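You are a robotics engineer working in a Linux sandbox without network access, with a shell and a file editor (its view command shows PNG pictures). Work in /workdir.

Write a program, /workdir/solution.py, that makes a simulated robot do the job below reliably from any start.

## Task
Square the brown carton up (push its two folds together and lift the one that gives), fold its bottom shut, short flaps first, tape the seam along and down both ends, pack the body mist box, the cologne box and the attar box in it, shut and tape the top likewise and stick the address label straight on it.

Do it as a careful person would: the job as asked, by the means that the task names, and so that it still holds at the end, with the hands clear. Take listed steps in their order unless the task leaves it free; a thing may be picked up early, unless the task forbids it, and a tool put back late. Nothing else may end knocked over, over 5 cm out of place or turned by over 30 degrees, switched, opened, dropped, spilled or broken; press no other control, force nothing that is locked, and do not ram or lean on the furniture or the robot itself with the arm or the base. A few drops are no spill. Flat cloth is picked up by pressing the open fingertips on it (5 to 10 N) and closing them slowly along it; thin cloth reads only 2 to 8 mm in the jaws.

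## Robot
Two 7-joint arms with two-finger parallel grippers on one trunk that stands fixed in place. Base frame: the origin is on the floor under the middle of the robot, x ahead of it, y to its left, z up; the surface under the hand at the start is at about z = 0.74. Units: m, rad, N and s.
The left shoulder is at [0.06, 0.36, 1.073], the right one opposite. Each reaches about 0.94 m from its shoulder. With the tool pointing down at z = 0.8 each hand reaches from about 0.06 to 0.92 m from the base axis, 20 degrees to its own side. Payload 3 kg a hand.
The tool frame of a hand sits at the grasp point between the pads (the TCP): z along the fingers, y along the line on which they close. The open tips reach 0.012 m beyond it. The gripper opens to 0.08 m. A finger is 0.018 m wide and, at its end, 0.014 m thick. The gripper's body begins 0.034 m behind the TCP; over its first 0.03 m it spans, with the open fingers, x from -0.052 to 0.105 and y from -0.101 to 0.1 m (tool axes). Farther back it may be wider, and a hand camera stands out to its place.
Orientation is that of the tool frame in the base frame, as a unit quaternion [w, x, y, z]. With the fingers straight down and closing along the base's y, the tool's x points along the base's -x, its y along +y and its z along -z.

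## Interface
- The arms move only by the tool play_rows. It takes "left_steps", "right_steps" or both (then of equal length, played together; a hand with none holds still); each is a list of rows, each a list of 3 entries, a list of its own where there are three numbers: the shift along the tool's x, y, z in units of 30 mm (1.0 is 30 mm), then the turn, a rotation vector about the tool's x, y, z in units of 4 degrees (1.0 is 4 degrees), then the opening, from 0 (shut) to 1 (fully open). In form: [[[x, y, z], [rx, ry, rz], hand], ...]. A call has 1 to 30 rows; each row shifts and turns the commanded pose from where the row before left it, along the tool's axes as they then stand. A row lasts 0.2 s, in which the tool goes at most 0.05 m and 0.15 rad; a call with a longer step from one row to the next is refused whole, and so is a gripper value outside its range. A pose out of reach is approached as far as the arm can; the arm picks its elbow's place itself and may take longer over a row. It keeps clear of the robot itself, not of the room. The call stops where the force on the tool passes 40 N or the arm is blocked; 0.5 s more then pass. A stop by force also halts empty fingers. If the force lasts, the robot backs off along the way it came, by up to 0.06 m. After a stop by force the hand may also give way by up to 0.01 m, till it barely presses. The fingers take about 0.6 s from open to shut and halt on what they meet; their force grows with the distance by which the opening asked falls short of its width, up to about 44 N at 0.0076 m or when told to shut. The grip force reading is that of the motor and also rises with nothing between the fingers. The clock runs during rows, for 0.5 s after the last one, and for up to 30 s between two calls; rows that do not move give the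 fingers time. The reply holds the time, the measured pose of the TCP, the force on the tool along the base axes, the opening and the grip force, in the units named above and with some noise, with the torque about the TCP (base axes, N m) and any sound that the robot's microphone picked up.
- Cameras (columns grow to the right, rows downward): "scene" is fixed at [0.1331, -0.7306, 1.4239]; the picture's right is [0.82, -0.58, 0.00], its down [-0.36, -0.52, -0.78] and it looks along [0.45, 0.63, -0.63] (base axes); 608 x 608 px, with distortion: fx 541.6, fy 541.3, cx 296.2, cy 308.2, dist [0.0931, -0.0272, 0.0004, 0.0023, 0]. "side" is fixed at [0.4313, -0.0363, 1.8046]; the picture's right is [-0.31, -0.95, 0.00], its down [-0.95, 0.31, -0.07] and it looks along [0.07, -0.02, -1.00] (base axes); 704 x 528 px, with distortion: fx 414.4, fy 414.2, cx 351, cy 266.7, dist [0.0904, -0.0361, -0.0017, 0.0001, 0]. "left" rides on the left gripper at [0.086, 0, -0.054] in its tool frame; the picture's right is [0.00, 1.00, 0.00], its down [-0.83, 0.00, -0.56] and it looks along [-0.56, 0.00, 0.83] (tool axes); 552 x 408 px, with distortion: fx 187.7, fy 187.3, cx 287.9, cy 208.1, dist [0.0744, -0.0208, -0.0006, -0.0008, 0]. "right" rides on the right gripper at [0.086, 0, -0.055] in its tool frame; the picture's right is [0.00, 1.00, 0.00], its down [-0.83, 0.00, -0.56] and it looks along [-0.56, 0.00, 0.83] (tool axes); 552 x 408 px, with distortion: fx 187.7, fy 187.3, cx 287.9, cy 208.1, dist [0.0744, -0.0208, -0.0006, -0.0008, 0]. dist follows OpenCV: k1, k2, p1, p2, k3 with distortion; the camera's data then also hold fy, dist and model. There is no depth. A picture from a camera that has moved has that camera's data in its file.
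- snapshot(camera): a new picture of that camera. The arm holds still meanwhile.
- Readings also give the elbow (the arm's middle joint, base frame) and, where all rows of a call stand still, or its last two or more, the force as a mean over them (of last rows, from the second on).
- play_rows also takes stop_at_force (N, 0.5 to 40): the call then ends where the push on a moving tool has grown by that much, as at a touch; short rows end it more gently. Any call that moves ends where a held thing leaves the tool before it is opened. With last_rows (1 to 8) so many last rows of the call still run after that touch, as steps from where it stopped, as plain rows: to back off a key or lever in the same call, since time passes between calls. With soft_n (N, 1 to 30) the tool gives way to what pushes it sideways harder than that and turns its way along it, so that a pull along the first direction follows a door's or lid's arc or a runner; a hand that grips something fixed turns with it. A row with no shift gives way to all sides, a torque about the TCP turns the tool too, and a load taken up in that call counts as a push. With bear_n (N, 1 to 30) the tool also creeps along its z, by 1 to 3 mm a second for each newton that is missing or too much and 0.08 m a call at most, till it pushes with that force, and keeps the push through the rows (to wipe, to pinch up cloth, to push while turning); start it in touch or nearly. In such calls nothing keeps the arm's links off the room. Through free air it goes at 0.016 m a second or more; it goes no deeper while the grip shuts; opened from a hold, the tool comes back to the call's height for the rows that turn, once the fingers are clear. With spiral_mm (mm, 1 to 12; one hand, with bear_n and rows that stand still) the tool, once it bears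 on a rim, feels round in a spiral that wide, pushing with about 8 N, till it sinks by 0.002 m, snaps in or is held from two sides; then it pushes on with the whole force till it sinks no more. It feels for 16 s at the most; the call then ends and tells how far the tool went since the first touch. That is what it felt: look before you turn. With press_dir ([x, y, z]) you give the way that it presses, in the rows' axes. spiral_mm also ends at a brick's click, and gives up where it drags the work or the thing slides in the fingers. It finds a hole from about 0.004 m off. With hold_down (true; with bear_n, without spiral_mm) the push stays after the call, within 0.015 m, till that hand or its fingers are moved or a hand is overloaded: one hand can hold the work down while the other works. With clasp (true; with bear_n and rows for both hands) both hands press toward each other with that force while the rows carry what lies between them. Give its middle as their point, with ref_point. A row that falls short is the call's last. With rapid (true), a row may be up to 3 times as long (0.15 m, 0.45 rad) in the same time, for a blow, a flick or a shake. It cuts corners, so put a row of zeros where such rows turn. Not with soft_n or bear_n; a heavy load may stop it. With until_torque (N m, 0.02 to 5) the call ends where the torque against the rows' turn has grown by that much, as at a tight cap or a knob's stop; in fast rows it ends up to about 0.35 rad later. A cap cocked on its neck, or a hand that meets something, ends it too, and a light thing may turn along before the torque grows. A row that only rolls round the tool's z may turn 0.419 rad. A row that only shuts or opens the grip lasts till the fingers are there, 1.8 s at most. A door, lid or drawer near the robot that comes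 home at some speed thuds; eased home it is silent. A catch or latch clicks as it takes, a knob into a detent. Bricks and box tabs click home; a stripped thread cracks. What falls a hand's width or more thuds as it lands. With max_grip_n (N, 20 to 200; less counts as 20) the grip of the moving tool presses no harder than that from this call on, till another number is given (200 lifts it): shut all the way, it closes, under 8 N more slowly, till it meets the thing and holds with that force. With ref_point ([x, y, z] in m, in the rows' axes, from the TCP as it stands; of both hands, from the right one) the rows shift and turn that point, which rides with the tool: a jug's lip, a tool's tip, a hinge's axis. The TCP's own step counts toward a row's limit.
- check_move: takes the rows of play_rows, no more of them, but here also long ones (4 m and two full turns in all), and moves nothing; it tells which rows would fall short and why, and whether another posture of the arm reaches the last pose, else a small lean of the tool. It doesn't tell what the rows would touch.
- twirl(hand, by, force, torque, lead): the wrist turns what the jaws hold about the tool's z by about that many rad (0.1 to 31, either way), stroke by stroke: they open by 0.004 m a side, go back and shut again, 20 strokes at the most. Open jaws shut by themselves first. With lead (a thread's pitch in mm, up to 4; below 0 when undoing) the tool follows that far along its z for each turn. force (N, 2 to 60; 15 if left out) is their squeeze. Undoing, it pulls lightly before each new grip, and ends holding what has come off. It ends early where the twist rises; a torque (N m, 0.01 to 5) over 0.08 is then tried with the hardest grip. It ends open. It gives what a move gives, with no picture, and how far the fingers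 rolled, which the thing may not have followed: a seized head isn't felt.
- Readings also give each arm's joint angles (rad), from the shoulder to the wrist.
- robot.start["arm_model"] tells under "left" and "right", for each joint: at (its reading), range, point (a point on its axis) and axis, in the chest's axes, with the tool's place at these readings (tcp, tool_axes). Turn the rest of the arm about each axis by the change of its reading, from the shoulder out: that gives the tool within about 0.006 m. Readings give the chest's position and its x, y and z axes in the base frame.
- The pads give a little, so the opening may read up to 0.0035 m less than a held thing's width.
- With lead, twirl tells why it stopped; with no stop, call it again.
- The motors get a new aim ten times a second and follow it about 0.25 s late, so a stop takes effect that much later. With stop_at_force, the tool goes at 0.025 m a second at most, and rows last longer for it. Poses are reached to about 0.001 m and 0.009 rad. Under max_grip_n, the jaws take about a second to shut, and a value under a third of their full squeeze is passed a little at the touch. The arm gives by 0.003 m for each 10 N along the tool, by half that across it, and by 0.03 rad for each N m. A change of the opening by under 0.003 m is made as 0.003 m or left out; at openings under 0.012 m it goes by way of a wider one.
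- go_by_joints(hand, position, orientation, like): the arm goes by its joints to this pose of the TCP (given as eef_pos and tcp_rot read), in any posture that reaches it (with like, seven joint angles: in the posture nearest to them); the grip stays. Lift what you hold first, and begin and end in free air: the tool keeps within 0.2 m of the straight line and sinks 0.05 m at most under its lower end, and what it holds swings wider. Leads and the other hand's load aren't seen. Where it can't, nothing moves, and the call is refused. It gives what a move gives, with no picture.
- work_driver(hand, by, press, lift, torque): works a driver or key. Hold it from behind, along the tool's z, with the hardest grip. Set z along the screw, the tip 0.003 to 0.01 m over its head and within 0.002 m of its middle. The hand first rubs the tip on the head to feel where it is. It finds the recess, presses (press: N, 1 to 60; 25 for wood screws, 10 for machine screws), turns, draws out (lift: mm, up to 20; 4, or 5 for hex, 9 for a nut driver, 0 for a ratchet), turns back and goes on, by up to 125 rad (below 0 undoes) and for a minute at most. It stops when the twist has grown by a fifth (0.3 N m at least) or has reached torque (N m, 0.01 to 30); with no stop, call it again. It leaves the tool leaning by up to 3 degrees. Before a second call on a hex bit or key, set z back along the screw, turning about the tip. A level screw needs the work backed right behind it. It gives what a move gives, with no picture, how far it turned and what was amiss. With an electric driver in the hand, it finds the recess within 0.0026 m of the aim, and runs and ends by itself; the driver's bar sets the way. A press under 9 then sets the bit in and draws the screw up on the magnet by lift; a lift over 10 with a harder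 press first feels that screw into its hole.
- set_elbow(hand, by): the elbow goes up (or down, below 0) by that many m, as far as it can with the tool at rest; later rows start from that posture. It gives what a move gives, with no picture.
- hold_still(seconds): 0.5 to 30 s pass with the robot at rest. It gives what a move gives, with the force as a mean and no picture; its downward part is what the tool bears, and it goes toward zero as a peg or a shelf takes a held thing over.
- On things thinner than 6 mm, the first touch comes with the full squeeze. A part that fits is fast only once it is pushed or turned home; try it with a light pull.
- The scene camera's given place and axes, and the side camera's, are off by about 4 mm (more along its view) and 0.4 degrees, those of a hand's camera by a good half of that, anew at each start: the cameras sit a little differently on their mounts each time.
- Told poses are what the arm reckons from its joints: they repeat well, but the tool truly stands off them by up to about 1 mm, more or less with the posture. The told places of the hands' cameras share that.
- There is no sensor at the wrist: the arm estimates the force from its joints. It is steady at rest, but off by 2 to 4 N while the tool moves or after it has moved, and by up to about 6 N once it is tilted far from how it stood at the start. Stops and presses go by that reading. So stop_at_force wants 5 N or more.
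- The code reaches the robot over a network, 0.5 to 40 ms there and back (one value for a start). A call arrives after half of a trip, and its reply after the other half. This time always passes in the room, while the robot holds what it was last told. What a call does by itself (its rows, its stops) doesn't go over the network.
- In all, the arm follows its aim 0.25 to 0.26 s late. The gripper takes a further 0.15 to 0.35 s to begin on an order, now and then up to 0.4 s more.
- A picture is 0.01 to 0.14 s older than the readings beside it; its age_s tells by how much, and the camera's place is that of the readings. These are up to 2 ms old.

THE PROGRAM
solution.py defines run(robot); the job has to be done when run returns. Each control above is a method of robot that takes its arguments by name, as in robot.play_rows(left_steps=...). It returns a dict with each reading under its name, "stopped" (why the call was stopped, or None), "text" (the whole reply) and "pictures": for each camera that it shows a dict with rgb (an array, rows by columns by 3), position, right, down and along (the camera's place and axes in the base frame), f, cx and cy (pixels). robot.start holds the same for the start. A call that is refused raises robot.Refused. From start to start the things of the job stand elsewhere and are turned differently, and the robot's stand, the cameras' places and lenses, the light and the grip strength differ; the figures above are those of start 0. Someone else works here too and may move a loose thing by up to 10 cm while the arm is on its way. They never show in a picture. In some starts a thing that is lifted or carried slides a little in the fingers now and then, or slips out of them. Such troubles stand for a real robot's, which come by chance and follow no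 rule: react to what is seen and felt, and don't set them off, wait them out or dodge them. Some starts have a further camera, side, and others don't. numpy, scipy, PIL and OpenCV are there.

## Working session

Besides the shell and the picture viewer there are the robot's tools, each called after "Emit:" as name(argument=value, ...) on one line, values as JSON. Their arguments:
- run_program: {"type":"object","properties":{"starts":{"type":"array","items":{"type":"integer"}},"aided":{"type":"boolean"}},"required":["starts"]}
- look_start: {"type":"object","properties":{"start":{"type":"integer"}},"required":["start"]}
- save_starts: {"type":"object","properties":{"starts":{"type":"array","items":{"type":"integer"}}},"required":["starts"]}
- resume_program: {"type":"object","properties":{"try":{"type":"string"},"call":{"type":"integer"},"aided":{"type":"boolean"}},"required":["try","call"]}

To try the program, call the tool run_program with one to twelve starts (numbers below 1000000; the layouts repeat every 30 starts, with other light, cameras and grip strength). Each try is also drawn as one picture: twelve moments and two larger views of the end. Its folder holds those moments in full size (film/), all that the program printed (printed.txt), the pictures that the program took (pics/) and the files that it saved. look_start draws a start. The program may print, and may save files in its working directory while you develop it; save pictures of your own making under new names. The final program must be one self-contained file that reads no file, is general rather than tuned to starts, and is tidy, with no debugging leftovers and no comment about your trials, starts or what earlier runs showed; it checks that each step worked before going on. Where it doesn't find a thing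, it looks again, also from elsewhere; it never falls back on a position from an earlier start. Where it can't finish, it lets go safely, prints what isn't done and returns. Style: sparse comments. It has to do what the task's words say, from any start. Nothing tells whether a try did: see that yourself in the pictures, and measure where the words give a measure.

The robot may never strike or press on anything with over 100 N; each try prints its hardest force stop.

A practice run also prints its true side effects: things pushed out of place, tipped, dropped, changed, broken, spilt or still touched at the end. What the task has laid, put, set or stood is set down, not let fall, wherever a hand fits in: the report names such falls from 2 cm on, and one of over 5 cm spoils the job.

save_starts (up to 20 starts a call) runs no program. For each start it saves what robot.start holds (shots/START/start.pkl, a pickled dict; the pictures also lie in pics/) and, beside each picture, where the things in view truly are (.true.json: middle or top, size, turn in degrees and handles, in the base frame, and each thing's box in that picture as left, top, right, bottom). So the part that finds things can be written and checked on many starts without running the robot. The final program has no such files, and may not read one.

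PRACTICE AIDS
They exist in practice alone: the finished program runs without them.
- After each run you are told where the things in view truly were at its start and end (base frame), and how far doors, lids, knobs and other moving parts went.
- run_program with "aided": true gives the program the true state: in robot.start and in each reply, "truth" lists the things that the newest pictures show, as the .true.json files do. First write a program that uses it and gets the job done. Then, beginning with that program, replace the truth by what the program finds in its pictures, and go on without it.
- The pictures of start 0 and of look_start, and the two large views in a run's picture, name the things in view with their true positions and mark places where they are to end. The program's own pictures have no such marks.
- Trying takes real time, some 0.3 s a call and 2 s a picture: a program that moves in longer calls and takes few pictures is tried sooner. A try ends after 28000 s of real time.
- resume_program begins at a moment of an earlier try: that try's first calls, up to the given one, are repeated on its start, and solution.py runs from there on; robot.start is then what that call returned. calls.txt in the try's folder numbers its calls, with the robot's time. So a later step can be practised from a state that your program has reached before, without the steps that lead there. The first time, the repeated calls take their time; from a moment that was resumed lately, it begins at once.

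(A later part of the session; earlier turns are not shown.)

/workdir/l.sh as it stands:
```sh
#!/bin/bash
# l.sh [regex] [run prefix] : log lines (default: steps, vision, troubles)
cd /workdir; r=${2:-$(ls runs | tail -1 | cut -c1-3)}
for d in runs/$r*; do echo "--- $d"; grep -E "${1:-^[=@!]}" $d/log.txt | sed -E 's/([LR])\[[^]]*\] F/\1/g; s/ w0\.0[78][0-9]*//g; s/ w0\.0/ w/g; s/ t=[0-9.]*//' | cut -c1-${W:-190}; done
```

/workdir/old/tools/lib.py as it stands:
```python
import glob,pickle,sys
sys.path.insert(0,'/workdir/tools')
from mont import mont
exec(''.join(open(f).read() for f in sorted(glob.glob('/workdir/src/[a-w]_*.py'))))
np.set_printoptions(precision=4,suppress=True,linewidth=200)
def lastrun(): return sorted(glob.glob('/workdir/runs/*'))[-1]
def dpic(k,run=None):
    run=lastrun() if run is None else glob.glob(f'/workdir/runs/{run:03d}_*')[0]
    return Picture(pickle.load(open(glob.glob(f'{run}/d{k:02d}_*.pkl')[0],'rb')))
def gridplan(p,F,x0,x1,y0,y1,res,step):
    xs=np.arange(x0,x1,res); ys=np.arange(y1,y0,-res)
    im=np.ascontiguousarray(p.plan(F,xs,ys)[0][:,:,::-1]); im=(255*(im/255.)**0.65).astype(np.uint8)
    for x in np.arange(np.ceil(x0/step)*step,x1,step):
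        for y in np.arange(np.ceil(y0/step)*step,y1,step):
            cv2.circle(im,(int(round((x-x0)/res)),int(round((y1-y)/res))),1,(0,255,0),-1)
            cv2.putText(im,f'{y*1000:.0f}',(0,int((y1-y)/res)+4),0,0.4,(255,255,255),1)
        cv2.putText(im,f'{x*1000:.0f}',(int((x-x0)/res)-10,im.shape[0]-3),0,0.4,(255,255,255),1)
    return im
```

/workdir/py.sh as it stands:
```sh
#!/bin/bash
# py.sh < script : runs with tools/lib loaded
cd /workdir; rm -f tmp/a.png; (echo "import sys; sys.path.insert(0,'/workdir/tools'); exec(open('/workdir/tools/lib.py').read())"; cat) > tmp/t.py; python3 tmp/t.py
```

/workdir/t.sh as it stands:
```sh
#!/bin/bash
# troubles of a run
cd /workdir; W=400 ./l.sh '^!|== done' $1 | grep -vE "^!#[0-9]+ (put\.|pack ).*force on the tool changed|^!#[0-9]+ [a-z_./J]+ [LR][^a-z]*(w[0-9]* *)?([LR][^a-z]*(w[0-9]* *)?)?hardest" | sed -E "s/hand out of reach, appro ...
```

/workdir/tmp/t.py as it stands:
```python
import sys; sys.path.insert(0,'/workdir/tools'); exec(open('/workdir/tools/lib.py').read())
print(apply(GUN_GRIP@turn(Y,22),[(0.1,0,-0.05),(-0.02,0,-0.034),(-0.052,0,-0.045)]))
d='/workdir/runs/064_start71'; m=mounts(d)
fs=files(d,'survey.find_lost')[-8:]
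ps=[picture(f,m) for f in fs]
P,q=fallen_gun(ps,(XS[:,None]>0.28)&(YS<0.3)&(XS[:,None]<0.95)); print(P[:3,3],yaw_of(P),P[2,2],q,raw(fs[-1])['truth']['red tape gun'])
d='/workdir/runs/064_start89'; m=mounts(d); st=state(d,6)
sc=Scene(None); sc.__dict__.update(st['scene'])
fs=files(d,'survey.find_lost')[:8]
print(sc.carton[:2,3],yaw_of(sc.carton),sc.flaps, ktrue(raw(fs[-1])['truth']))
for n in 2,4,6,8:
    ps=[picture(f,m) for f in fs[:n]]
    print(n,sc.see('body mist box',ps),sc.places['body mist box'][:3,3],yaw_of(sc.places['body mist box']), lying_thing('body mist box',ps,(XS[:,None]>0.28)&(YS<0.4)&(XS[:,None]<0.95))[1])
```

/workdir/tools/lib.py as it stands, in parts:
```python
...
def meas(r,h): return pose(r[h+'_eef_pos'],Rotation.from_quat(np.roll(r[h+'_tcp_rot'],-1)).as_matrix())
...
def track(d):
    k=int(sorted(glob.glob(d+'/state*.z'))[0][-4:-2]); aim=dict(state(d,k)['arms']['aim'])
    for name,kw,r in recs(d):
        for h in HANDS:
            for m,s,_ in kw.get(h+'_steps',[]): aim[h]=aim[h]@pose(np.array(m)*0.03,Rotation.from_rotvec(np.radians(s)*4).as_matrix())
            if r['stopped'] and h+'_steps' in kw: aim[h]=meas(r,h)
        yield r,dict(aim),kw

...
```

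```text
truly, parts that move: brown carton back top flap turns from 90 (shut) to 0 (open) degrees: 0 at the start, -78 to 90.3 on the way, 90.3 at the end; brown carton back wall turns from 90 (shut) to 0 (open) degrees: 178 at the start, 45 to 178 on the way, 89.8 at the end; brown carton front top flap turns from 90 (shut) to 0 (open) degrees: 0 at the start, -80 to 90.4 on the way, 90.3 at the end; brown carton left top flap turns from 90 (shut) to 0 (open) degrees: 0 at the start, -96.1 to 137.5 on the way, 90 at the end; brown carton back bottom flap turns from 90 (shut) to 0 (open) degrees: 0 at the start, 0 to 90.4 on the way, 90 at the end; brown carton left wall turns from 90 (shut) to 0 (open) degrees: 2 at the start, 2 to 135 on the way, 90.2 at the end; brown carton front bottom flap turns from 90 (shut) to 0 (open) degrees: 0 at the start, 0 to 90.4 on the way, 90 at the end; brown carton left bottom flap turns from 90 (shut) to 0 (open) degrees: 0 at the start, 0 to 152.4 on the way, 89.7 at the end

start 41: the program ran to its end; ended at 1016 s after 575 calls; force stops 0; side effects: none; picture: runs/066_start41/film.png
truly, at the start (base frame, m): brown carton middle [0.421, -0.121, 0.742], turned -95.0 degrees; body mist box middle [0.349, 0.096, 0.758], turned 69.0 degrees; brown carton inside top [0.377, -0.117, 0.813], turned -95.0 degrees; cologne box middle [0.524, 0.059, 0.758], turned 87.0 degrees; attar box middle [0.379, 0.224, 0.758], turned 108.0 degrees; address label middle [0.638, 0.04, 0.815], turned -90.0 degrees; brown carton front top flap middle [0.507, -0.129, 0.742], turned to 0.0 degrees (shut 90.0, open 0.0); brown carton back top flap middle [0.494, -0.268, 0.751], turned to 0.0 degrees (shut 90.0, open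 0.0); brown carton left top flap middle [0.506, -0.099, 0.748], turned to 0.0 degrees (shut 90.0, open 0.0); brown carton right top flap middle [0.487, -0.298, 0.744], turned to -0.0 degrees (shut 90.0, open 0.0); carton leaflet middle [0.889, -0.28, 0.873], turned -90.0 degrees; label feeder middle [0.681, 0.04, 0.777], turned -90.0 degrees; brown carton back wall middle [0.408, -0.26, 0.751], turned to 178.0 degrees (shut 90.0, open 0.0); brown carton left wall middle [0.424, -0.091, 0.748], turned to 2.0 degrees (shut 90.0, open 0.0); brown carton right wall middle [0.405, -0.29, 0.744], turned to 2.0 degrees (shut 90.0, open 0.0); brown carton left bottom flap middle [0.342, -0.083, 0.748], turned to 0.0 degrees (shut 90.0, open 0.0)
truly, at the end (base frame, m): brown carton middle [0.485, 0.102, 0.792], turned -179.0 degrees; body mist box middle [0.429, 0.179, 0.765], turned -180.0 degrees; brown carton inside top [0.483, 0.174, 0.748], turned -179.0 degrees; cologne box middle [0.539, 0.175, 0.765], turned -173.0 degrees; attar box middle [0.482, 0.184, 0.761], turned -179.0 degrees; address label middle [0.485, 0.142, 0.845], turned -90.0 degrees; brown carton back top flap middle [0.483, 0.21, 0.843], turned to 90.3 degrees (shut 90.0, open 0.0); brown carton right top flap middle [0.417, 0.173, 0.839], turned to 90.0 degrees (shut 90.0, open 0.0); brown carton left top flap middle [0.55, 0.176, 0.839], turned to 90.0 degrees (shut 90.0, open 0.0); brown carton back wall middle [0.482, 0.246, 0.792], turned to 90.1 degrees (shut 90.0, open 0.0); brown carton front top flap middle [0.484, 0.138, 0.843], turned to 90.3 degrees (shut 90.0, open 0.0); brown carton right wall middle [0.382, 0.172, 0.792], turned to 89.9 degrees (shut 90.0, open 0.0); brown carton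 left wall middle [0.585, 0.177, 0.792], turned to 89.9 degrees (shut 90.0, open 0.0); brown carton back bottom flap middle [0.483, 0.21, 0.742], turned to 90.0 degrees (shut 90.0, open 0.0); red tape gun middle [0.519, -0.509, 0.769], turned 8.0 degrees; brown carton left bottom flap middle [0.55, 0.176, 0.745], turned to 89.7 degrees (shut 90.0, open 0.0)
truly, parts that move: brown carton front top flap turns from 90 (shut) to 0 (open) degrees: 0 at the start, -77.4 to 90.3 on the way, 90.3 at the end; brown carton back top flap turns from 90 (shut) to 0 (open) degrees: 0 at the start, -79.9 to 90.3 on the way, 90.3 at the end; brown carton left top flap turns from 90 (shut) to 0 (open) degrees: 0 at the start, -96.5 to 139.6 on the way, 90 at the end; brown carton right top flap turns from 90 (shut) to 0 (open) degrees: -0 at the start, -97.8 to 139.3 on the way, 90 at the end; brown carton back wall turns from 90 (shut) to 0 (open) degrees: 178 at the start, 45 to 178 on the way, 90.1 at the end; brown carton left wall turns from 90 (shut) to 0 (open) degrees: 2 at the start, 2 to 135 on the way, 89.9 at the end; brown carton right wall turns from 90 (shut) to 0 (open) degrees: 2 at the start, 2 to 135 on the way, 89.9 at the end; brown carton left bottom flap turns from 90 (shut) to 0 (open) degrees: 0 at the start, 0 to 155.9 on the way, 89.7 at the end

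start 42: the program ran to its end; ended at 1001 s after 581 calls; force stops 0; side effects: body mist box was let fall 3 cm into its place; picture: runs/066_start42/film.png
truly, at the start (base frame, m): brown carton middle [0.358, -0.123, 0.742], turned -92.0 degrees; body mist box middle [0.31, 0.092, 0.758], turned -124.0 degrees; brown carton inside top [0.313, -0.121, 0.813], turned -92.0 degrees; cologne box middle [0.472, 0.124, 0.758], turned -6.0 degrees; attar box middle [0.6, 0.212, 0.758], turned 97.0 degrees; address label middle [0.556, -0.081, 0.815], turned -84.0 degrees; carton leaflet middle [0.803, -0.256, 0.873], turned -89.0 degrees; label feeder middle [0.599, -0.077, 0.777], turned -84.0 degrees; brown carton back top flap middle [0.438, -0.266, 0.751], turned to 0.0 degrees (shut 90.0, open 0.0); brown carton front top flap middle [0.444, -0.126, 0.742], turned to 0.0 degrees (shut 90.0, open 0.0); brown carton right top flap middle [0.433, -0.296, 0.744], turned to -0.0 degrees (shut 90.0, open 0.0); brown carton left top flap middle [0.441, -0.096, 0.748], turned to 0.0 degrees (shut 90.0, open 0.0); brown carton back wall middle [0.352, -0.262, 0.751], turned to 178.0 degrees (shut 90.0, open 0.0); brown carton right wall middle [0.351, -0.293, 0.744], turned to 2.0 degrees (shut 90.0, open 0.0); brown carton left wall middle [0.359, -0.093, 0.748], turned to 2.0 degrees (shut 90.0, open 0.0); red tape gun middle [0.492, -0.5, 0.769], turned -6.0 degrees
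truly, at the end (base frame, m): brown carton middle [0.481, 0.019, 0.792], turned -168.0 degrees; body mist box middle [0.41, 0.088, 0.765], turned 9.0 degrees; brown carton inside top [0.467, 0.089, 0.748], turned -168.0 degrees; cologne box middle [0.518, 0.106, 0.765], turned -165.0 degrees; attar box middle [0.462, 0.101, 0.761], turned 10.0 degrees; address label middle [0.474, 0.056, 0.845], turned -79.0 degrees; brown carton back top flap middle [0.459, 0.125, 0.843], turned to 90.3 degrees (shut 90.0, open 0.0); brown carton left top flap middle [0.531, 0.103, 0.839], turned to 89.9 degrees (shut 90.0, open 0.0); brown carton back wall middle [0.452, 0.16, 0.792], turned to 90.1 degrees (shut 90.0, open 0.0); brown carton right top flap middle [0.402, 0.076, 0.839], turned to 89.9 degrees (shut 90.0, open 0.0); red tape gun middle [0.504, -0.5, 0.769], turned -6.0 degrees; brown carton front top flap middle [0.474, 0.054, 0.843], turned to 90.2 degrees (shut 90.0, open 0.0); brown carton left wall middle [0.566, 0.11, 0.792], turned to 89.9 degrees (shut 90.0, open 0.0); brown carton back bottom flap middle [0.459, 0.125, 0.742], turned to 90.0 degrees (shut 90.0, open 0.0); brown carton right wall middle [0.367, 0.069, 0.792], turned to 89.9 degrees (shut 90.0, open 0.0); brown carton left bottom flap middle [0.531, 0.103, 0.745], turned to 89.7 degrees (shut 90.0, open 0.0)
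truly, parts that move: brown carton back top flap turns from 90 (shut) to 0 (open) degrees: 0 at the start, -79.2 to 90.3 on the way, 90.3 at the end; brown carton front top flap turns from 90 (shut) to 0 (open) degrees: 0 at the start, -77.4 to 90.3 on the way, 90.2 at the end; brown carton right top flap turns from 90 (shut) to 0 (open) degrees: -0 at the start, -98.5 to 140.7 on the way, 89.9 at the end; brown carton left top flap turns from 90 (shut) to 0 (open) degrees: 0 at the start, -96.1 to 140.7 on the way, 89.9 at the end; brown carton back wall turns from 90 (shut) to 0 (open) degrees: 178 at the start, 45 to 178 on the way, 90.1 at the end; brown carton right wall turns from 90 (shut) to 0 (open) degrees: 2 at the start, 2 to 135 on the way, 89.9 at the end; brown carton left wall turns from 90 (shut) to 0 (open) degrees: 2 at the start, 2 to 135 on the way, 89.9 at the end; brown carton right bottom flap turns from 90 (shut) to 0 (open) degrees: -0 at the start, -0 to 155.3 on the way, 89.8 at the end

start 43: the program ran to its end; ended at 963 s after 529 calls; force stops 0; side effects: none; picture: runs/066_start43/film.png
truly, at the start (base frame, m): brown carton middle [0.447, -0.113, 0.742], turned -93.0 degrees; body mist box middle [0.374, 0.103, 0.758], turned 26.0 degrees; brown carton inside top [0.402, -0.111, 0.813], turned -93.0 degrees; cologne box middle [0.481, 0.102, 0.758], turned 171.0 degrees; attar box middle [0.411, 0.231, 0.758], turned 61.0 degrees; address label middle [0.619, -0.048, 0.815], turned -107.0 degrees; brown carton left top flap middle [0.531, -0.087, 0.748], turned to 0.0 degrees (shut 90.0, open 0.0); brown carton front top flap middle [0.533, -0.118, 0.742], turned to 0.0 degrees (shut 90.0, open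 0.0); brown carton left wall middle [0.448, -0.083, 0.748], turned to 2.0 degrees (shut 90.0, open 0.0); brown carton back top flap middle [0.525, -0.257, 0.751], turned to 0.0 degrees (shut 90.0, open 0.0); brown carton back wall middle [0.439, -0.253, 0.751], turned to 178.0 degrees (shut 90.0, open 0.0); label feeder middle [0.66, -0.06, 0.777], turned -107.0 degrees; brown carton right top flap middle [0.52, -0.287, 0.744], turned to -0.0 degrees (shut 90.0, open 0.0); brown carton right wall middle [0.437, -0.283, 0.744], turned to 2.0 degrees (shut 90.0, open 0.0); brown carton left bottom flap middle [0.366, -0.078, 0.748], turned to 0.0 degrees (shut 90.0, open 0.0); brown carton front bottom flap middle [0.36, -0.108, 0.742], turned to 0.0 degrees (shut 90.0, open 0.0)
truly, at the end (base frame, m): brown carton middle [0.505, 0.03, 0.792], turned -180.0 degrees; body mist box middle [0.45, 0.11, 0.765], turned -1.0 degrees; brown carton inside top [0.504, 0.101, 0.748], turned -180.0 degrees; cologne box middle [0.562, 0.106, 0.765], turned 6.0 degrees; attar box middle [0.504, 0.11, 0.761], turned 1.0 degrees; address label middle [0.506, 0.069, 0.845], turned -90.0 degrees; brown carton back top flap middle [0.504, 0.138, 0.843], turned to 90.3 degrees (shut 90.0, open 0.0); brown carton back wall middle [0.504, 0.173, 0.792], turned to 89.9 degrees (shut 90.0, open 0.0); brown carton right top flap middle [0.438, 0.101, 0.839], turned to 89.9 degrees (shut 90.0, open 0.0); brown carton left top flap middle [0.57, 0.102, 0.839], turned to 89.9 degrees (shut 90.0, open 0.0); brown carton front top flap middle [0.504, 0.065, 0.843], turned to 90.3 degrees (shut 90.0, open 0.0); brown carton right wall middle [0.402, 0.101, 0.792], turned to 90.1 degrees (shut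 90.0, open 0.0); brown carton left wall middle [0.606, 0.102, 0.792], turned to 90.1 degrees (shut 90.0, open 0.0); red tape gun middle [0.585, -0.524, 0.769], turned -2.0 degrees; brown carton back bottom flap middle [0.504, 0.138, 0.742], turned to 90.0 degrees (shut 90.0, open 0.0); brown carton left bottom flap middle [0.57, 0.102, 0.745], turned to 89.7 degrees (shut 90.0, open 0.0)
truly, parts that move: brown carton left top flap turns from 90 (shut) to 0 (open) degrees: 0 at the start, -95.9 to 140.7 on the way, 89.9 at the end; brown carton front top flap turns from 90 (shut) to 0 (open) degrees: 0 at the start, -79.6 to 90.4 on the way, 90.3 at the end; brown carton left wall turns from 90 (shut) to 0 (open) degrees: 2 at the start, 2 to 135 on the way, 90.1 at the end; brown carton back top flap turns from 90 (shut) to 0 (open) degrees: 0 at the start, -79.4 to 90.3 on the way, 90.3 at the end; brown carton back wall turns from 90 (shut) to 0 (open) degrees: 178 at the start, 45 to 178 on the way, 89.9 at the end; brown carton right top flap turns from 90 (shut) to 0 (open) degrees: -0 at the start, -98.5 to 138.4 on the way, 89.9 at the end; brown carton right wall turns from 90 (shut) to 0 (open) degrees: 2 at the start, 2 to 135 on the way, 90.1 at the end; brown carton left bottom flap turns from 90 (shut) to 0 (open) degrees: 0 at the start, 0 to 153.8 on the way, 89.7 at the end

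start 44: the program ran to its end; ended at 922 s after 517 calls; force stops 0; side effects: body mist box was let fall 2 cm into its place; cologne box was let fall 2 cm into its place; attar box was let fall 2 cm into its place; picture: runs/066_start44/film.png
truly, at the start (base frame, m): brown carton middle [0.479, -0.077, 0.742], turned -96.0 degrees; body mist box middle [0.333, 0.146, 0.758], turned 177.0 degrees; brown carton inside top [0.434, -0.072, 0.813], turned -96.0 degrees; cologne box middle [0.485, 0.117, 0.758], turned -125.0 degrees; attar box middle [0.475, 0.289, 0.758], turned 69.0 degrees; address label middle [0.616, 0.124, 0.815], turned -64.0 degrees; brown carton left wall middle [0.482, -0.047, 0.748], turned to 2.0 degrees (shut 90.0, open 0.0); brown carton left top flap middle [0.564, -0.056, 0.748], turned to 0.0 degrees (shut 90.0, open 0.0); brown carton front top flap middle [0.564, -0.086, 0.742], turned to 0.0 degrees (shut 90.0, open 0.0); brown carton back wall middle [0.463, -0.216, 0.751], turned to 178.0 degrees (shut 90.0, open 0.0); brown carton back top flap middle [0.549, -0.225, 0.751], turned to 0.0 degrees (shut 90.0, open 0.0); label feeder middle [0.654, 0.143, 0.777], turned -64.0 degrees; brown carton left bottom flap middle [0.4, -0.038, 0.748], turned to 0.0 degrees (shut 90.0, open 0.0); brown carton front bottom flap middle [0.393, -0.067, 0.742], turned to 0.0 degrees (shut 90.0, open 0.0); brown carton right wall middle [0.46, -0.246, 0.744], turned to 2.0 degrees (shut 90.0, open 0.0); brown carton right top flap middle [0.542, -0.255, 0.744], turned to -0.0 degrees (shut 90.0, open 0.0)
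truly, at the end (base frame, m): brown carton middle [0.427, 0.122, 0.792], turned -168.0 degrees; body mist box middle [0.357, 0.186, 0.765], turned -171.0 degrees; brown carton inside top [0.412, 0.193, 0.748], turned -168.0 degrees; cologne box middle [0.466, 0.206, 0.765], turned -163.0 degrees; address label middle [0.42, 0.161, 0.845], turned -80.0 degrees; brown carton back top flap middle [0.405, 0.228, 0.843], turned to 90.3 degrees (shut 90.0, open 0.0); brown carton left top flap middle [0.477, 0.206, 0.839], turned to 90.0 degrees (shut 90.0, open 0.0); brown carton front top flap middle [0.419, 0.157, 0.843], turned to 90.3 degrees (shut 90.0, open 0.0); brown carton back wall middle [0.398, 0.263, 0.792], turned to 90.1 degrees (shut 90.0, open 0.0); brown carton right top flap middle [0.347, 0.179, 0.839], turned to 90.0 degrees (shut 90.0, open 0.0); brown carton left wall middle [0.512, 0.213, 0.792], turned to 89.9 degrees (shut 90.0, open 0.0); red tape gun middle [0.463, -0.485, 0.769], turned 11.0 degrees; brown carton left bottom flap middle [0.477, 0.206, 0.745], turned to 89.7 degrees (shut 90.0, open 0.0); brown carton back bottom flap middle [0.405, 0.228, 0.742], turned to 90.0 degrees (shut 90.0, open 0.0); brown carton right wall middle [0.312, 0.172, 0.792], turned to 89.9 degrees (shut 90.0, open 0.0); brown carton front bottom flap middle [0.419, 0.157, 0.742], turned to 90.0 degrees (shut 90.0, open 0.0)
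truly, parts that move: brown carton left wall turns from 90 (shut) to 0 (open) degrees: 2 at the start, 2 to 135 on the way, 89.9 at the end; brown carton left top flap turns from 90 (shut) to 0 (open) degrees: 0 at the start, -96.2 to 140.7 on the way, 90 at the end; brown carton front top flap turns from 90 (shut) to 0 (open) degrees: 0 at the start, -78 to 90.4 on the way, 90.3 at the end; brown carton back wall turns from 90 (shut) to 0 (open) degrees: 178 at the start, 45 to 178 on the way, 90.1 at the end; brown carton back top flap turns from 90 (shut) to 0 (open) degrees: 0 at the start, -78.2 to 90.4 on the way, 90.3 at the end; brown carton left bottom flap turns from 90 (shut) to 0 (open) degrees: 0 at the start, 0 to 154.5 on the way, 89.7 at the end; brown carton front bottom flap turns from 90 (shut) to 0 (open) degrees: 0 at the start, 0 to 90.4 on the way, 90 at the end; brown carton right wall turns from 90 (shut) to 0 (open) degrees: 2 at the start, 2 to 135 on the way, 89.9 at the end

start 45: the program ran to its end; ended at 941 s after 524 calls; force stops 0; side effects: none; picture: runs/066_start45/film.png
truly, at the start (base frame, m): brown carton middle [0.408, -0.138, 0.742], turned -108.0 degrees; body mist box middle [0.32, 0.148, 0.758], turned -119.0 degrees; brown carton inside top [0.365, -0.124, 0.813], turned -108.0 degrees; cologne box middle [0.439, 0.115, 0.758], turned 179.0 degrees; attar box middle [0.406, 0.275, 0.758], turned 40.0 degrees; address label middle [0.605, -0.003, 0.815], turned -88.0 degrees; brown carton left top flap middle [0.495, -0.134, 0.748], turned to 0.0 degrees (shut 90.0, open 0.0); brown carton front top flap middle [0.49, -0.164, 0.742], turned to 0.0 degrees (shut 90.0, open 0.0); brown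 carton left wall middle [0.417, -0.109, 0.748], turned to 2.0 degrees (shut 90.0, open 0.0); label feeder middle [0.648, -0.001, 0.777], turned -88.0 degrees; brown carton back top flap middle [0.448, -0.297, 0.751], turned to 0.0 degrees (shut 90.0, open 0.0); brown carton back wall middle [0.365, -0.271, 0.751], turned to 178.0 degrees (shut 90.0, open 0.0); brown carton right top flap middle [0.435, -0.325, 0.744], turned to -0.0 degrees (shut 90.0, open 0.0); brown carton left bottom flap middle [0.338, -0.084, 0.748], turned to 0.0 degrees (shut 90.0, open 0.0); brown carton front bottom flap middle [0.326, -0.111, 0.742], turned to 0.0 degrees (shut 90.0, open 0.0); brown carton right wall middle [0.356, -0.3, 0.744], turned to 2.0 degrees (shut 90.0, open 0.0)
truly, at the end (base frame, m): brown carton middle [0.47, 0.032, 0.792], turned -163.0 degrees; body mist box middle [0.397, 0.091, 0.765], turned -165.0 degrees; brown carton inside top [0.45, 0.101, 0.748], turned -163.0 degrees; cologne box middle [0.502, 0.121, 0.765], turned 21.0 degrees; attar box middle [0.447, 0.111, 0.761], turned 17.0 degrees; address label middle [0.461, 0.067, 0.845], turned -74.0 degrees; brown carton back top flap middle [0.44, 0.136, 0.843], turned to 90.3 degrees (shut 90.0, open 0.0); brown carton left top flap middle [0.513, 0.12, 0.839], turned to 89.9 degrees (shut 90.0, open 0.0); brown carton back wall middle [0.429, 0.17, 0.792], turned to 89.9 degrees (shut 90.0, open 0.0); red tape gun middle [0.5, -0.456, 0.769], turned 16.0 degrees; brown carton front top flap middle [0.46, 0.066, 0.843], turned to 90.3 degrees (shut 90.0, open 0.0); brown carton right top flap middle [0.387, 0.082, 0.839], turned to 89.9 degrees (shut 90.0, open 0.0); brown carton left wall middle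 [0.547, 0.13, 0.792], turned to 90.1 degrees (shut 90.0, open 0.0); brown carton back bottom flap middle [0.44, 0.136, 0.742], turned to 90.0 degrees (shut 90.0, open 0.0); brown carton left bottom flap middle [0.513, 0.12, 0.745], turned to 89.7 degrees (shut 90.0, open 0.0); brown carton right wall middle [0.352, 0.072, 0.792], turned to 90.1 degrees (shut 90.0, open 0.0)
truly, parts that move: brown carton left top flap turns from 90 (shut) to 0 (open) degrees: 0 at the start, -97.1 to 138.3 on the way, 89.9 at the end; brown carton front top flap turns from 90 (shut) to 0 (open) degrees: 0 at the start, -77.8 to 90.3 on the way, 90.3 at the end; brown carton left wall turns from 90 (shut) to 0 (open) degrees: 2 at the start, 2 to 135 on the way, 90.1 at the end; brown carton back top flap turns from 90 (shut) to 0 (open) degrees: 0 at the start, -78.7 to 90.4 on the way, 90.3 at the end; brown carton back wall turns from 90 (shut) to 0 (open) degrees: 178 at the start, 45 to 178 on the way, 89.9 at the end; brown carton right top flap turns from 90 (shut) to 0 (open) degrees: -0 at the start, -98.2 to 140.7 on the way, 89.9 at the end; brown carton left bottom flap turns from 90 (shut) to 0 (open) degrees: 0 at the start, 0 to 154 on the way, 89.7 at the end; brown carton front bottom flap turns from 90 (shut) to 0 (open) degrees: 0 at the start, -1.4 to 90.4 on the way, 90 at the end

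start 46: the program ran to its end; ended at 1027 s after 590 calls; force stops 0; side effects: none; picture: runs/066_start46/film.png
truly, at the start (base frame, m): brown carton middle [0.434, -0.141, 0.742], turned -70.0 degrees; body mist box middle [0.413, 0.188, 0.758], turned 35.0 degrees; brown carton inside top [0.392, -0.157, 0.813], turned -70.0 degrees; cologne box middle [0.567, 0.047, 0.758], turned 125.0 degrees; attar box middle [0.617, 0.18, 0.758], turned 25.0 degrees; address label middle [0.648, -0.127, 0.815], turned -113.0 degrees; brown carton back top flap middle [0.563, -0.243, 0.751], turned to 0.0 degrees (shut 90.0, open 0.0); brown carton right top flap middle [0.57, -0.273, 0.744], turned to -0.0 degrees (shut 90.0, open 0.0); brown carton back wall middle [0.482, -0.273, 0.751], turned to 178.0 degrees (shut 90.0, open 0.0); brown carton right wall middle [0.493, -0.301, 0.744], turned to 2.0 degrees (shut 90.0, open 0.0); brown carton back bottom flap middle [0.401, -0.302, 0.751], turned to 0.0 degrees (shut 90.0, open 0.0); brown carton right bottom flap middle [0.415, -0.329, 0.744], turned to -0.0 degrees (shut 90.0, open 0.0); label feeder middle [0.688, -0.143, 0.777], turned -113.0 degrees; brown carton front top flap middle [0.515, -0.112, 0.742], turned to 0.0 degrees (shut 90.0, open 0.0); brown carton left top flap middle [0.501, -0.085, 0.748], turned to 0.0 degrees (shut 90.0, open 0.0); brown carton left wall middle [0.424, -0.113, 0.748], turned to 2.0 degrees (shut 90.0, open 0.0)
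truly, at the end (base frame, m): brown carton middle [0.556, -0.018, 0.792], turned 176.0 degrees; body mist box middle [0.507, 0.063, 0.765], turned 174.0 degrees; brown carton inside top [0.561, 0.053, 0.748], turned 176.0 degrees; cologne box middle [0.616, 0.054, 0.765], turned 0.0 degrees; attar box middle [0.561, 0.067, 0.761], turned -4.0 degrees; address label middle [0.559, 0.022, 0.845], turned -97.0 degrees; brown carton back top flap middle [0.563, 0.089, 0.843], turned to 90.3 degrees (shut 90.0, open 0.0); brown carton right top flap middle [0.495, 0.058, 0.839], turned to 89.9 degrees (shut 90.0, open 0.0); brown carton back wall middle [0.566, 0.125, 0.792], turned to 90.1 degrees (shut 90.0, open 0.0); brown carton right wall middle [0.459, 0.06, 0.792], turned to 89.9 degrees (shut 90.0, open 0.0); brown carton left top flap middle [0.627, 0.049, 0.839], turned to 89.9 degrees (shut 90.0, open 0.0); brown carton front top flap middle [0.558, 0.017, 0.843], turned to 90.3 degrees (shut 90.0, open 0.0); label feeder middle [0.688, -0.143, 0.777], turned -113.0 degrees; brown carton back bottom flap middle [0.563, 0.089, 0.742], turned to 90.0 degrees (shut 90.0, open 0.0)
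truly, parts that move: brown carton back top flap turns from 90 (shut) to 0 (open) degrees: 0 at the start, -78.2 to 90.4 on the way, 90.3 at the end; brown carton right top flap turns from 90 (shut) to 0 (open) degrees: -0 at the start, -98.6 to 140.6 on the way, 89.9 at the end; brown carton back wall turns from 90 (shut) to 0 (open) degrees: 178 at the start, 45 to 178 on the way, 90.1 at the end; brown carton right wall turns from 90 (shut) to 0 (open) degrees: 2 at the start, 2 to 135 on the way, 89.9 at the end; brown carton back bottom flap turns from 90 (shut) to 0 (open) degrees: 0 at the start, -1.4 to 90.3 on the way, 90 at the end; brown carton right bottom flap turns from 90 (shut) to 0 (open) degrees: -0 at the start, -0 to 155.7 on the way, 89.8 at the end; brown carton front top flap turns from 90 (shut) to 0 (open) degrees: 0 at the start, -79.4 to 90.3 on the way, 90.3 at the end; brown carton left top flap turns from 90 (shut) to 0 (open) degrees: 0 at the start, -96.9 to 140.7 on the way, 89.9 at the end

start 47: the program ran to its end; ended at 1072 s after 621 calls; force stops 0; side effects: cologne box was let fall 2 cm into its place; picture: runs/066_start47/film.png
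truly, at the start (base frame, m): brown carton middle [0.435, -0.234, 0.742], turned -77.0 degrees; body mist box middle [0.503, 0.029, 0.758], turned 53.0 degrees; brown carton inside top [0.391, -0.244, 0.813], turned -77.0 degrees; cologne box middle [0.395, 0.034, 0.758], turned -13.0 degrees; attar box middle [0.433, 0.236, 0.758], turned 57.0 degrees; address label middle [0.575, -0.129, 0.815], turned -72.0 degrees; brown carton back wall middle [0.467, -0.37, 0.751], turned to 178.0 degrees (shut 90.0, open 0.0); brown carton left wall middle [0.428, -0.205, 0.748], turned to 2.0 degrees (shut 90.0, open 0.0); brown carton back bottom flap middle [0.383, -0.39, 0.751], turned to 0.0 degrees (shut 90.0, open 0.0); brown carton front bottom flap middle [0.351, -0.254, 0.742], turned to 0.0 degrees (shut 90.0, open 0.0); brown carton left bottom flap middle [0.348, -0.224, 0.748], turned to 0.0 degrees (shut 90.0, open 0.0); brown carton back top flap middle [0.551, -0.35, 0.751], turned to 0.0 degrees (shut 90.0, open 0.0); brown carton left top flap middle [0.508, -0.186, 0.748], turned to 0.0 degrees (shut 90.0, open 0.0); brown carton front top flap middle [0.519, -0.214, 0.742], turned to 0.0 degrees (shut 90.0, open 0.0); brown carton right bottom flap middle [0.394, -0.419, 0.744], turned to -0.0 degrees (shut 90.0, open 0.0); label feeder middle [0.616, -0.116, 0.777], turned -72.0 degrees
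truly, at the end (base frame, m): brown carton middle [0.481, 0.02, 0.792], turned -168.0 degrees; body mist box middle [0.409, 0.088, 0.765], turned -170.0 degrees; brown carton inside top [0.466, 0.09, 0.748], turned -168.0 degrees; cologne box middle [0.519, 0.103, 0.765], turned 16.0 degrees; attar box middle [0.461, 0.102, 0.761], turned 11.0 degrees; address label middle [0.476, 0.057, 0.845], turned -79.0 degrees; brown carton back top flap middle [0.459, 0.126, 0.843], turned to 90.3 degrees (shut 90.0, open 0.0); brown carton left top flap middle [0.531, 0.104, 0.839], turned to 90.0 degrees (shut 90.0, open 0.0); brown carton back wall middle [0.452, 0.161, 0.792], turned to 89.9 degrees (shut 90.0, open 0.0); brown carton right top flap middle [0.402, 0.076, 0.839], turned to 90.0 degrees (shut 90.0, open 0.0); brown carton front top flap middle [0.474, 0.055, 0.843], turned to 90.3 degrees (shut 90.0, open 0.0); brown carton left wall middle [0.566, 0.111, 0.792], turned to 90.1 degrees (shut 90.0, open 0.0); red tape gun middle [0.44, -0.551, 0.769], turned 22.0 degrees; label feeder middle [0.616, -0.116, 0.777], turned -72.0 degrees; brown carton back bottom flap middle [0.459, 0.126, 0.742], turned to 90.0 degrees (shut 90.0, open 0.0); brown carton right wall middle [0.367, 0.069, 0.792], turned to 90.1 degrees (shut 90.0, open 0.0)
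truly, parts that move: brown carton back wall turns from 90 (shut) to 0 (open) degrees: 178 at the start, 45 to 178 on the way, 89.9 at the end; brown carton left wall turns from 90 (shut) to 0 (open) degrees: 2 at the start, 2 to 135 on the way, 90.1 at the end; brown carton back bottom flap turns from 90 (shut) to 0 (open) degrees: 0 at the start, -1.5 to 90.4 on the way, 90 at the end; brown carton front bottom flap turns from 90 (shut) to 0 (open) degrees: 0 at the start, -1.5 to 90.4 on the way, 90 at the end; brown carton left bottom flap turns from 90 (shut) to 0 (open) degrees: 0 at the start, 0 to 153 on the way, 89.7 at the end; brown carton back top flap turns from 90 (shut) to 0 (open) degrees: 0 at the start, -76.9 to 90.3 on the way, 90.3 at the end; brown carton left top flap turns from 90 (shut) to 0 (open) degrees: 0 at the start, -96.7 to 140.7 on the way, 90 at the end; brown carton front top flap turns from 90 (shut) to 0 (open) degrees: 0 at the start, -79.8 to 90.4 on the way, 90.3 at the end
```

```bash
cd /workdir && ./t.sh 066
```

```text
--- runs/066_start40
!#412 tape.shut R[1,-2,-2] w heard: thud SLIPded pose is now the measured one 
!FAILED SLIP; the comm shut tape reach rise
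== done real 1577
--- runs/066_start41
!FAILED the hand did not come down on the flaps shut hold_seam hold
!FAILED the hand did not come down on the flaps shut hold_seam hold
!FAILED the hand did not come down on the flaps shut hold_seam hold
== done real 1397
--- runs/066_start42
!#33 take.take_box L[-2,0,-1] w459 SLIP | body m=[318,177,758]y-123t0
!FAILED SLIP park take_box take
!#96 carry.put L[-2,-1,0] w446 SLIP | attar =[600,212,758]y97t0
!FAILED SLIP park put carry reach rise
== done real 1374
--- runs/066_start43
!FAILED the top flaps did not stay open splay
== done real 1309
--- runs/066_start44
== done real 1279
--- runs/066_start45
== done real 1318
--- runs/066_start46
!#24 carry.put L[0,1,0] w312 SLIP | body m=[440,197,758]y45t0
!FAILED SLIP park put carry reach travel
!#314 take.take_box L[0,0,0] w452 SLIPded pose is now the measured one 
!FAILED SLIP pack take_box take
== done real 1355
--- runs/066_start47
!#24 carry.put L[-1,1,0] w332 SLIP | body m=[528,56,758]y64t0
!FAILED SLIP park put carry reach travel
!#329 take.take_box L[-1,1,-2] w392 SLIP | cologn=[700,343,758]y-1t0
!FAILED SLIP pack take_box take
!#385 take.take_box L[-1,1,-2] w46 SLIP | attar =[787,220,758]y91t0
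!FAILED SLIP pack take_box take
== done real 1424
--- runs/066_start71
!#42 carry.put L[0,0,0] w336 heard: thud SLIP | cologn=[641,252,758]y139t0
!FAILED SLIP park put carry reach travel
!#347 carry.pack L[0,0,0] w418 SLIPded pose is now the measured one 
!FAILED SLIP pack carry reach rise
!FAILED the tape did not stick shut tape roll_tape roll
!FAILED the hand did not come down on the flaps shut hold_seam hold
!FAILED the hand did not come down on the flaps shut hold_seam hold
!FAILED the hand did not come down on the flaps shut hold_seam hold
!FAILED the hand did not come down on the flaps shut hold_seam hold
!FAILED the hand did not come down on the flaps shut hold_seam hold
!STOP 10 Failed('the hand did not come down on the flaps')
--- runs/066_start89
!#157 take.tape R[-2,0,-1] w SLIP | gun=[550,-610,769]y-5t0
!FAILED SLIP; the comm shut tape take
!#359 carry.pack L[2,-1,-1] w353 SLIP | attar =[406,362,758]y-171t0
!FAILED SLIP pack carry reach rise
== done real 1425
```

```bash
cd /workdir; grep -E "hold\.hold_seam|hold.roll|^==|FAILED" runs/066_start41/log.txt | cut -c1-130 | sed -n 1,200p | grep -A45 "== 10" ; grep -E "hold\.hold_seam" runs/066_start4[03]/log.txt | cut -c1-130
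```

```text
== 10 shutting and taping the top call 345 real 824
#379 hold.hold_seam t=705.4 L[0.4494,0.1773,0.864] F[-1,-1,7] w0.0442 
#380 hold.hold_seam t=706.5 L[0.4496,0.1772,0.8632] F[0,-1,8] w0.0442 | bt=85 ft=86
#381 hold.hold_seam t=707.6 L[0.4496,0.1771,0.8611] F[-1,-1,7] w0.0442 
#382 hold.hold_seam t=708.7 L[0.4496,0.177,0.8601] F[-2,-1,8] w0.0442 | bt=88 ft=89
#383 hold.hold_seam t=709.8 L[0.4495,0.1771,0.8585] F[-2,-1,9] w0.0442 | lt=90 rt=90
#384 hold.hold_seam t=711.0 L[0.4495,0.1771,0.8585] F[-3,-1,12] w0.0442 
#385 hold.hold_seam t=712.1 L[0.4495,0.1771,0.8584] F[-3,-1,15] w0.0442 
!FAILED the hand did not come down on the flaps shut hold_seam hold
#399 hold.hold_seam t=734.6 L[0.4492,0.1774,0.8633] F[-3,0,7] w0.0442 
#400 hold.hold_seam t=735.8 L[0.449,0.1774,0.8621] F[0,0,7] w0.0442 | bt=86 ft=87
#401 hold.hold_seam t=736.9 L[0.4491,0.1774,0.8608] F[0,-1,7] w0.0442 
#402 hold.hold_seam t=738.0 L[0.4489,0.1774,0.8598] F[0,0,7] w0.0442 | bt=89 lt=90 rt=90
#403 hold.hold_seam t=739.1 L[0.449,0.1773,0.8588] F[0,0,9] w0.044 | ft=90
#404 hold.hold_seam t=740.2 L[0.449,0.1773,0.8585] F[-1,0,12] w0.044 
#405 hold.hold_seam t=741.4 L[0.449,0.1773,0.8584] F[-2,0,15] w0.044 
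!FAILED the hand did not come down on the flaps shut hold_seam hold
#419 hold.hold_seam t=764.7 L[0.4482,0.1781,0.8627] F[-2,0,6] w0.0442 | bt=85
#420 hold.hold_seam t=765.8 L[0.448,0.178,0.8613] F[-2,0,6] w0.044 | ft=88
#421 hold.hold_seam t=767.0 L[0.4481,0.1779,0.8598] F[-3,1,6] w0.044 | bt=89 lt=90 rt=90
#422 hold.hold_seam t=768.1 L[0.448,0.1778,0.8589] F[-1,0,7] w0.044 
#423 hold.hold_seam t=769.2 L[0.448,0.1778,0.8585] F[-1,1,8] w0.044 
#424 hold.hold_seam t=770.3 L[0.448,0.1778,0.8584] F[-2,0,12] w0.044 | ft=90
#425 hold.hold_seam t=771.4 L[0.4482,0.178,0.8585] F[-4,1,17] w0.044 
!FAILED the hand did not come down on the flaps shut hold_seam hold
#441 hold.hold_seam t=795.9 L[0.4508,0.1747,0.8609] F[-3,1,7] w0.0438 
#442 hold.hold_seam t=797.0 L[0.451,0.1745,0.8597] F[-2,1,7] w0.0438 | bt=89 ft=89 lt=90 rt=90
#443 hold.hold_seam t=798.2 L[0.451,0.1745,0.8585] F[-3,1,9] w0.0438 
#444 hold.hold_seam t=799.3 L[0.451,0.1745,0.8585] F[-3,1,12] w0.0438 
#445 hold.hold_seam t=800.4 L[0.451,0.1745,0.8584] F[-4,1,15] w0.0438 
#446 hold.hold_seam t=801.5 L[0.451,0.1745,0.8583] F[-5,1,20] w0.0438 
#479 hold.roll_tape t=858.0 L[0.4822,0.2363,0.8598] F[-3,0,2] w0.0796 
#480 hold.roll_tape t=859.1 L[0.4822,0.2363,0.8598] F[-4,0,4] w0.0796 
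#481 hold.roll_tape t=860.3 L[0.4822,0.2363,0.8597] F[-6,0,10] w0.0796 
#482 hold.roll_tape t=861.4 L[0.4822,0.2363,0.8596] F[-6,0,13] w0.0796 
#483 hold.roll_tape t=862.5 L[0.4822,0.2363,0.8595] F[-8,0,19] w0.0796 
== 11 sticking the label on call 513 real 1296
== done real 1397
runs/066_start40/log.txt:#152 hold.hold_seam t=286.2 L[0.4255,-0.0304,0.9295] F[0,0,9] w0.0443 
runs/066_start40/log.txt:#153 hold.hold_seam t=287.3 L[0.4255,-0.0305,0.9281] F[0,0,9] w0.0441 | bb=90 fb=90
runs/066_start40/log.txt:#154 hold.hold_seam t=288.4 L[0.4255,-0.0306,0.9276] F[-1,1,11] w0.0441 | rb=90
runs/066_start40/log.txt:#155 hold.hold_seam t=289.6 L[0.4256,-0.0307,0.9275] F[-2,1,14] w0.0441 
runs/066_start40/log.txt:#156 hold.hold_seam t=290.7 L[0.4257,-0.0309,0.9275] F[-2,2,16] w0.0441 
runs/066_start40/log.txt:#157 hold.hold_seam t=291.9 L[0.4262,-0.0312,0.9274] F[-1,2,20] w0.0441 
runs/066_start40/log.txt:#392 hold.hold_seam t=730.7 L[0.4338,0.087,0.8609] F[0,-2,8] w0.0443 
runs/066_start40/log.txt:#393 hold.hold_seam t=731.8 L[0.4336,0.0869,0.8592] F[0,-2,8] w0.0443 | bt=89
runs/066_start40/log.txt:#394 hold.hold_seam t=733.0 L[0.4338,0.0869,0.8583] F[1,-2,10] w0.0443 | ft=90
runs/066_start40/log.txt:#395 hold.hold_seam t=734.1 L[0.4338,0.0869,0.8583] F[0,0,14] w0.0443 
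runs/066_start40/log.txt:#396 hold.hold_seam t=735.2 L[0.4338,0.0869,0.8582] F[0,0,17] w0.0443 
runs/066_start40/log.txt:#482 hold.hold_seam t=933.3 L[0.4339,0.0835,0.8602] F[-2,1,8] w0.0445 
runs/066_start40/log.txt:#483 hold.hold_seam t=934.4 L[0.4338,0.0836,0.8588] F[0,0,9] w0.0443 | bt=90 ft=90
runs/066_start40/log.txt:#484 hold.hold_seam t=935.5 L[0.4338,0.0836,0.8585] F[0,0,12] w0.0443 
runs/066_start40/log.txt:#485 hold.hold_seam t=936.7 L[0.4338,0.0836,0.8584] F[-1,1,15] w0.0443 
runs/066_start40/log.txt:#486 hold.hold_seam t=937.8 L[0.4338,0.0836,0.8584] F[-1,2,18] w0.0443 
runs/066_start43/log.txt:#137 hold.hold_seam t=258.0 L[0.4078,-0.0068,0.9292] F[-1,-2,10] w0.0444 
runs/066_start43/log.txt:#138 hold.hold_seam t=259.1 L[0.4078,-0.0069,0.9276] F[1,0,11] w0.0446 | bb=90 fb=90
runs/066_start43/log.txt:#139 hold.hold_seam t=260.3 L[0.4078,-0.0069,0.9273] F[-1,-2,13] w0.0446 
runs/066_start43/log.txt:#140 hold.hold_seam t=261.4 L[0.408,-0.0072,0.9272] F[0,0,16] w0.0446 
runs/066_start43/log.txt:#141 hold.hold_seam t=262.6 L[0.4081,-0.0074,0.9272] F[-2,0,19] w0.0446 
runs/066_start43/log.txt:#397 hold.hold_seam t=746.2 L[0.4713,0.1055,0.8615] F[-3,-1,12] w0.0444 
runs/066_start43/log.txt:#398 hold.hold_seam t=747.3 L[0.4715,0.1056,0.8605] F[-1,-2,11] w0.0444 | bt=88
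runs/066_start43/log.txt:#399 hold.hold_seam t=748.5 L[0.4713,0.1053,0.8586] F[-1,-2,11] w0.0444 | ft=90
runs/066_start43/log.txt:#400 hold.hold_seam t=749.6 L[0.4713,0.1053,0.8581] F[-3,-3,15] w0.0444 | bt=90 lt=90 rt=90
runs/066_start43/log.txt:#401 hold.hold_seam t=750.7 L[0.4713,0.1053,0.8581] F[-4,-3,18] w0.0444 
```

```bash
cd /workdir && ./py.sh <<'E'
d='/workdir/runs/066_start41'
for r,aim,kw in track(d):
    if 335<r['call']<402 and ('left_steps' in kw or kw.get('hand')==L):
        print(r['call'],r['where'][:22],'J'*('hand' in kw),((meas(r,L)[:3,3]-aim[L][:3,3])*1000).round(1),np.round(r['left_wrist_force']).astype(int), np.round(r['left_joint angles'],2) if r['call'] in(378,379) else '')
E
```

```text
338 raise_long.fold_short  [-2.   2.   3.3] [-3  1 -1] 
339 raise_long.fold_short  [-2.   0.5  3.7] [-4 -1  1] 
340 raise_long.fold_short  [-3.5  1.9  3.6] [-5  6  1] 
341 raise_long.fold_short  [-1.6  0.7  3.5] [-3  1  1] 
342 measure_carton.fold_sh  [-1.9  1.1  4. ] [-3  2 -1] 
343 measure_carton.fold_sh  [-1.9  1.4  3.5] [-3  0 -3] 
346 measure_carton.settle  [-1.4  0.8  3.4] [-4  0 -2] 
349 settle.shut  [-1.8  0.7  3.5] [-1  0  0] 
350 settle.shut  [-1.9  0.6  3.4] [-1  0  0] 
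351 settle.shut  [-2.2  0.3  3.6] [-2 -1  0] 
352 settle.shut  [-2.1  0.3  3.6] [-2 -2  0] 
353 settle.shut  [-1.8  1.1  3.7] [-2  0 -2] 
354 settle.shut  [-1.9  0.6  3.8] [-2  0  0] 
355 measure_carton.settle  [-1.9  1.   3.9] [-2  2  0] 
356 measure_carton.settle  [-1.8  0.9  3.2] [0 0 0] 
359 fold_long.shut  [-3.   0.6  3.7] [-2  1  0] 
360 fold_long.shut  [-2.2 -0.1  5.2] [-3  2  2] 
363 fold_long.shut  [-2.2  0.8  3.6] [-2 -1  0] 
364 fold_long.shut  [-1.8  0.9  4.2] [-3 -2 -1] 
365 fold_long.shut  [-2.   0.3  4.4] [ 0 -2  0] 
367 fold_long.shut  [-2.5  0.5  5.1] [-3  0  2] 
369 fold_long.shut  [-2.4  0.6  6.1] [-3 -2  2] 
370 fold_long.shut  [-3.   0.9  4.2] [-2 -1 -1] 
371 measure_carton.shut  [-2.2  1.4  4.5] [-1 -1 -2] 
372 measure_carton.shut  [-2.5  1.   4.5] [-2  1 -1] 
376 hold_seam.shut  [-2.6  1.6  4.9] [-3 -1  0] 
377 hold_seam.shut  [-2.2  1.8  4.6] [-3  1  1] 
378 hold_seam.shut  [-1.8  1.5  8.2] [-4  0  7] [ 0.17  0.05  0.34  2.75  0.56  0.09 -0.8 ]
379 hold.hold_seam  [-2.3  1.2  8.2] [-1 -1  7] [ 0.17  0.06  0.34  2.75  0.56  0.09 -0.81]
380 hold.hold_seam  [-2.1  1.1  8.9] [ 0 -1  8] 
381 hold.hold_seam  [-2.1  1.   8.3] [-1 -1  7] 
382 hold.hold_seam  [-2.1  0.9  8.8] [-2 -1  8] 
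383 hold.hold_seam  [-2.2  1.   8.7] [-2 -1  9] 
384 hold.hold_seam  [-2.2  1.  10.2] [-3 -1 12] 
385 hold.hold_seam  [-2.2  1.  11.6] [-3 -1 15] 
387 put_down.let_go  [-2.2  1.  11.6] [-4 -1 15] 
388 back_off.let_go  [-2.9  1.9  4.8] [-4 -1  0] 
390 back_off.let_go  [-2.9  2.2  4.3] [-2  2 -1] 
391 back_off.let_go  [-1.8  2.3  4.2] [-2 -1 -2] 
392 measure_carton.settle  [-2.   1.3  4.5] [-2 -2 -2] 
396 hold_seam.shut  [-3.1  2.   4.9] [-3  1  0] 
397 hold_seam.shut  [-2.6  1.5  4.6] [-3  1  1] 
398 hold_seam.shut  [-2.2  1.6  7.5] [-1  1  8] 
399 hold.hold_seam  [-2.4  1.3  7.5] [-3  0  7] 
400 hold.hold_seam  [-2.6  1.3  7.8] [0 0 7] 
401 hold.hold_seam  [-2.5  1.3  8. ] [ 0 -1  7] 
```

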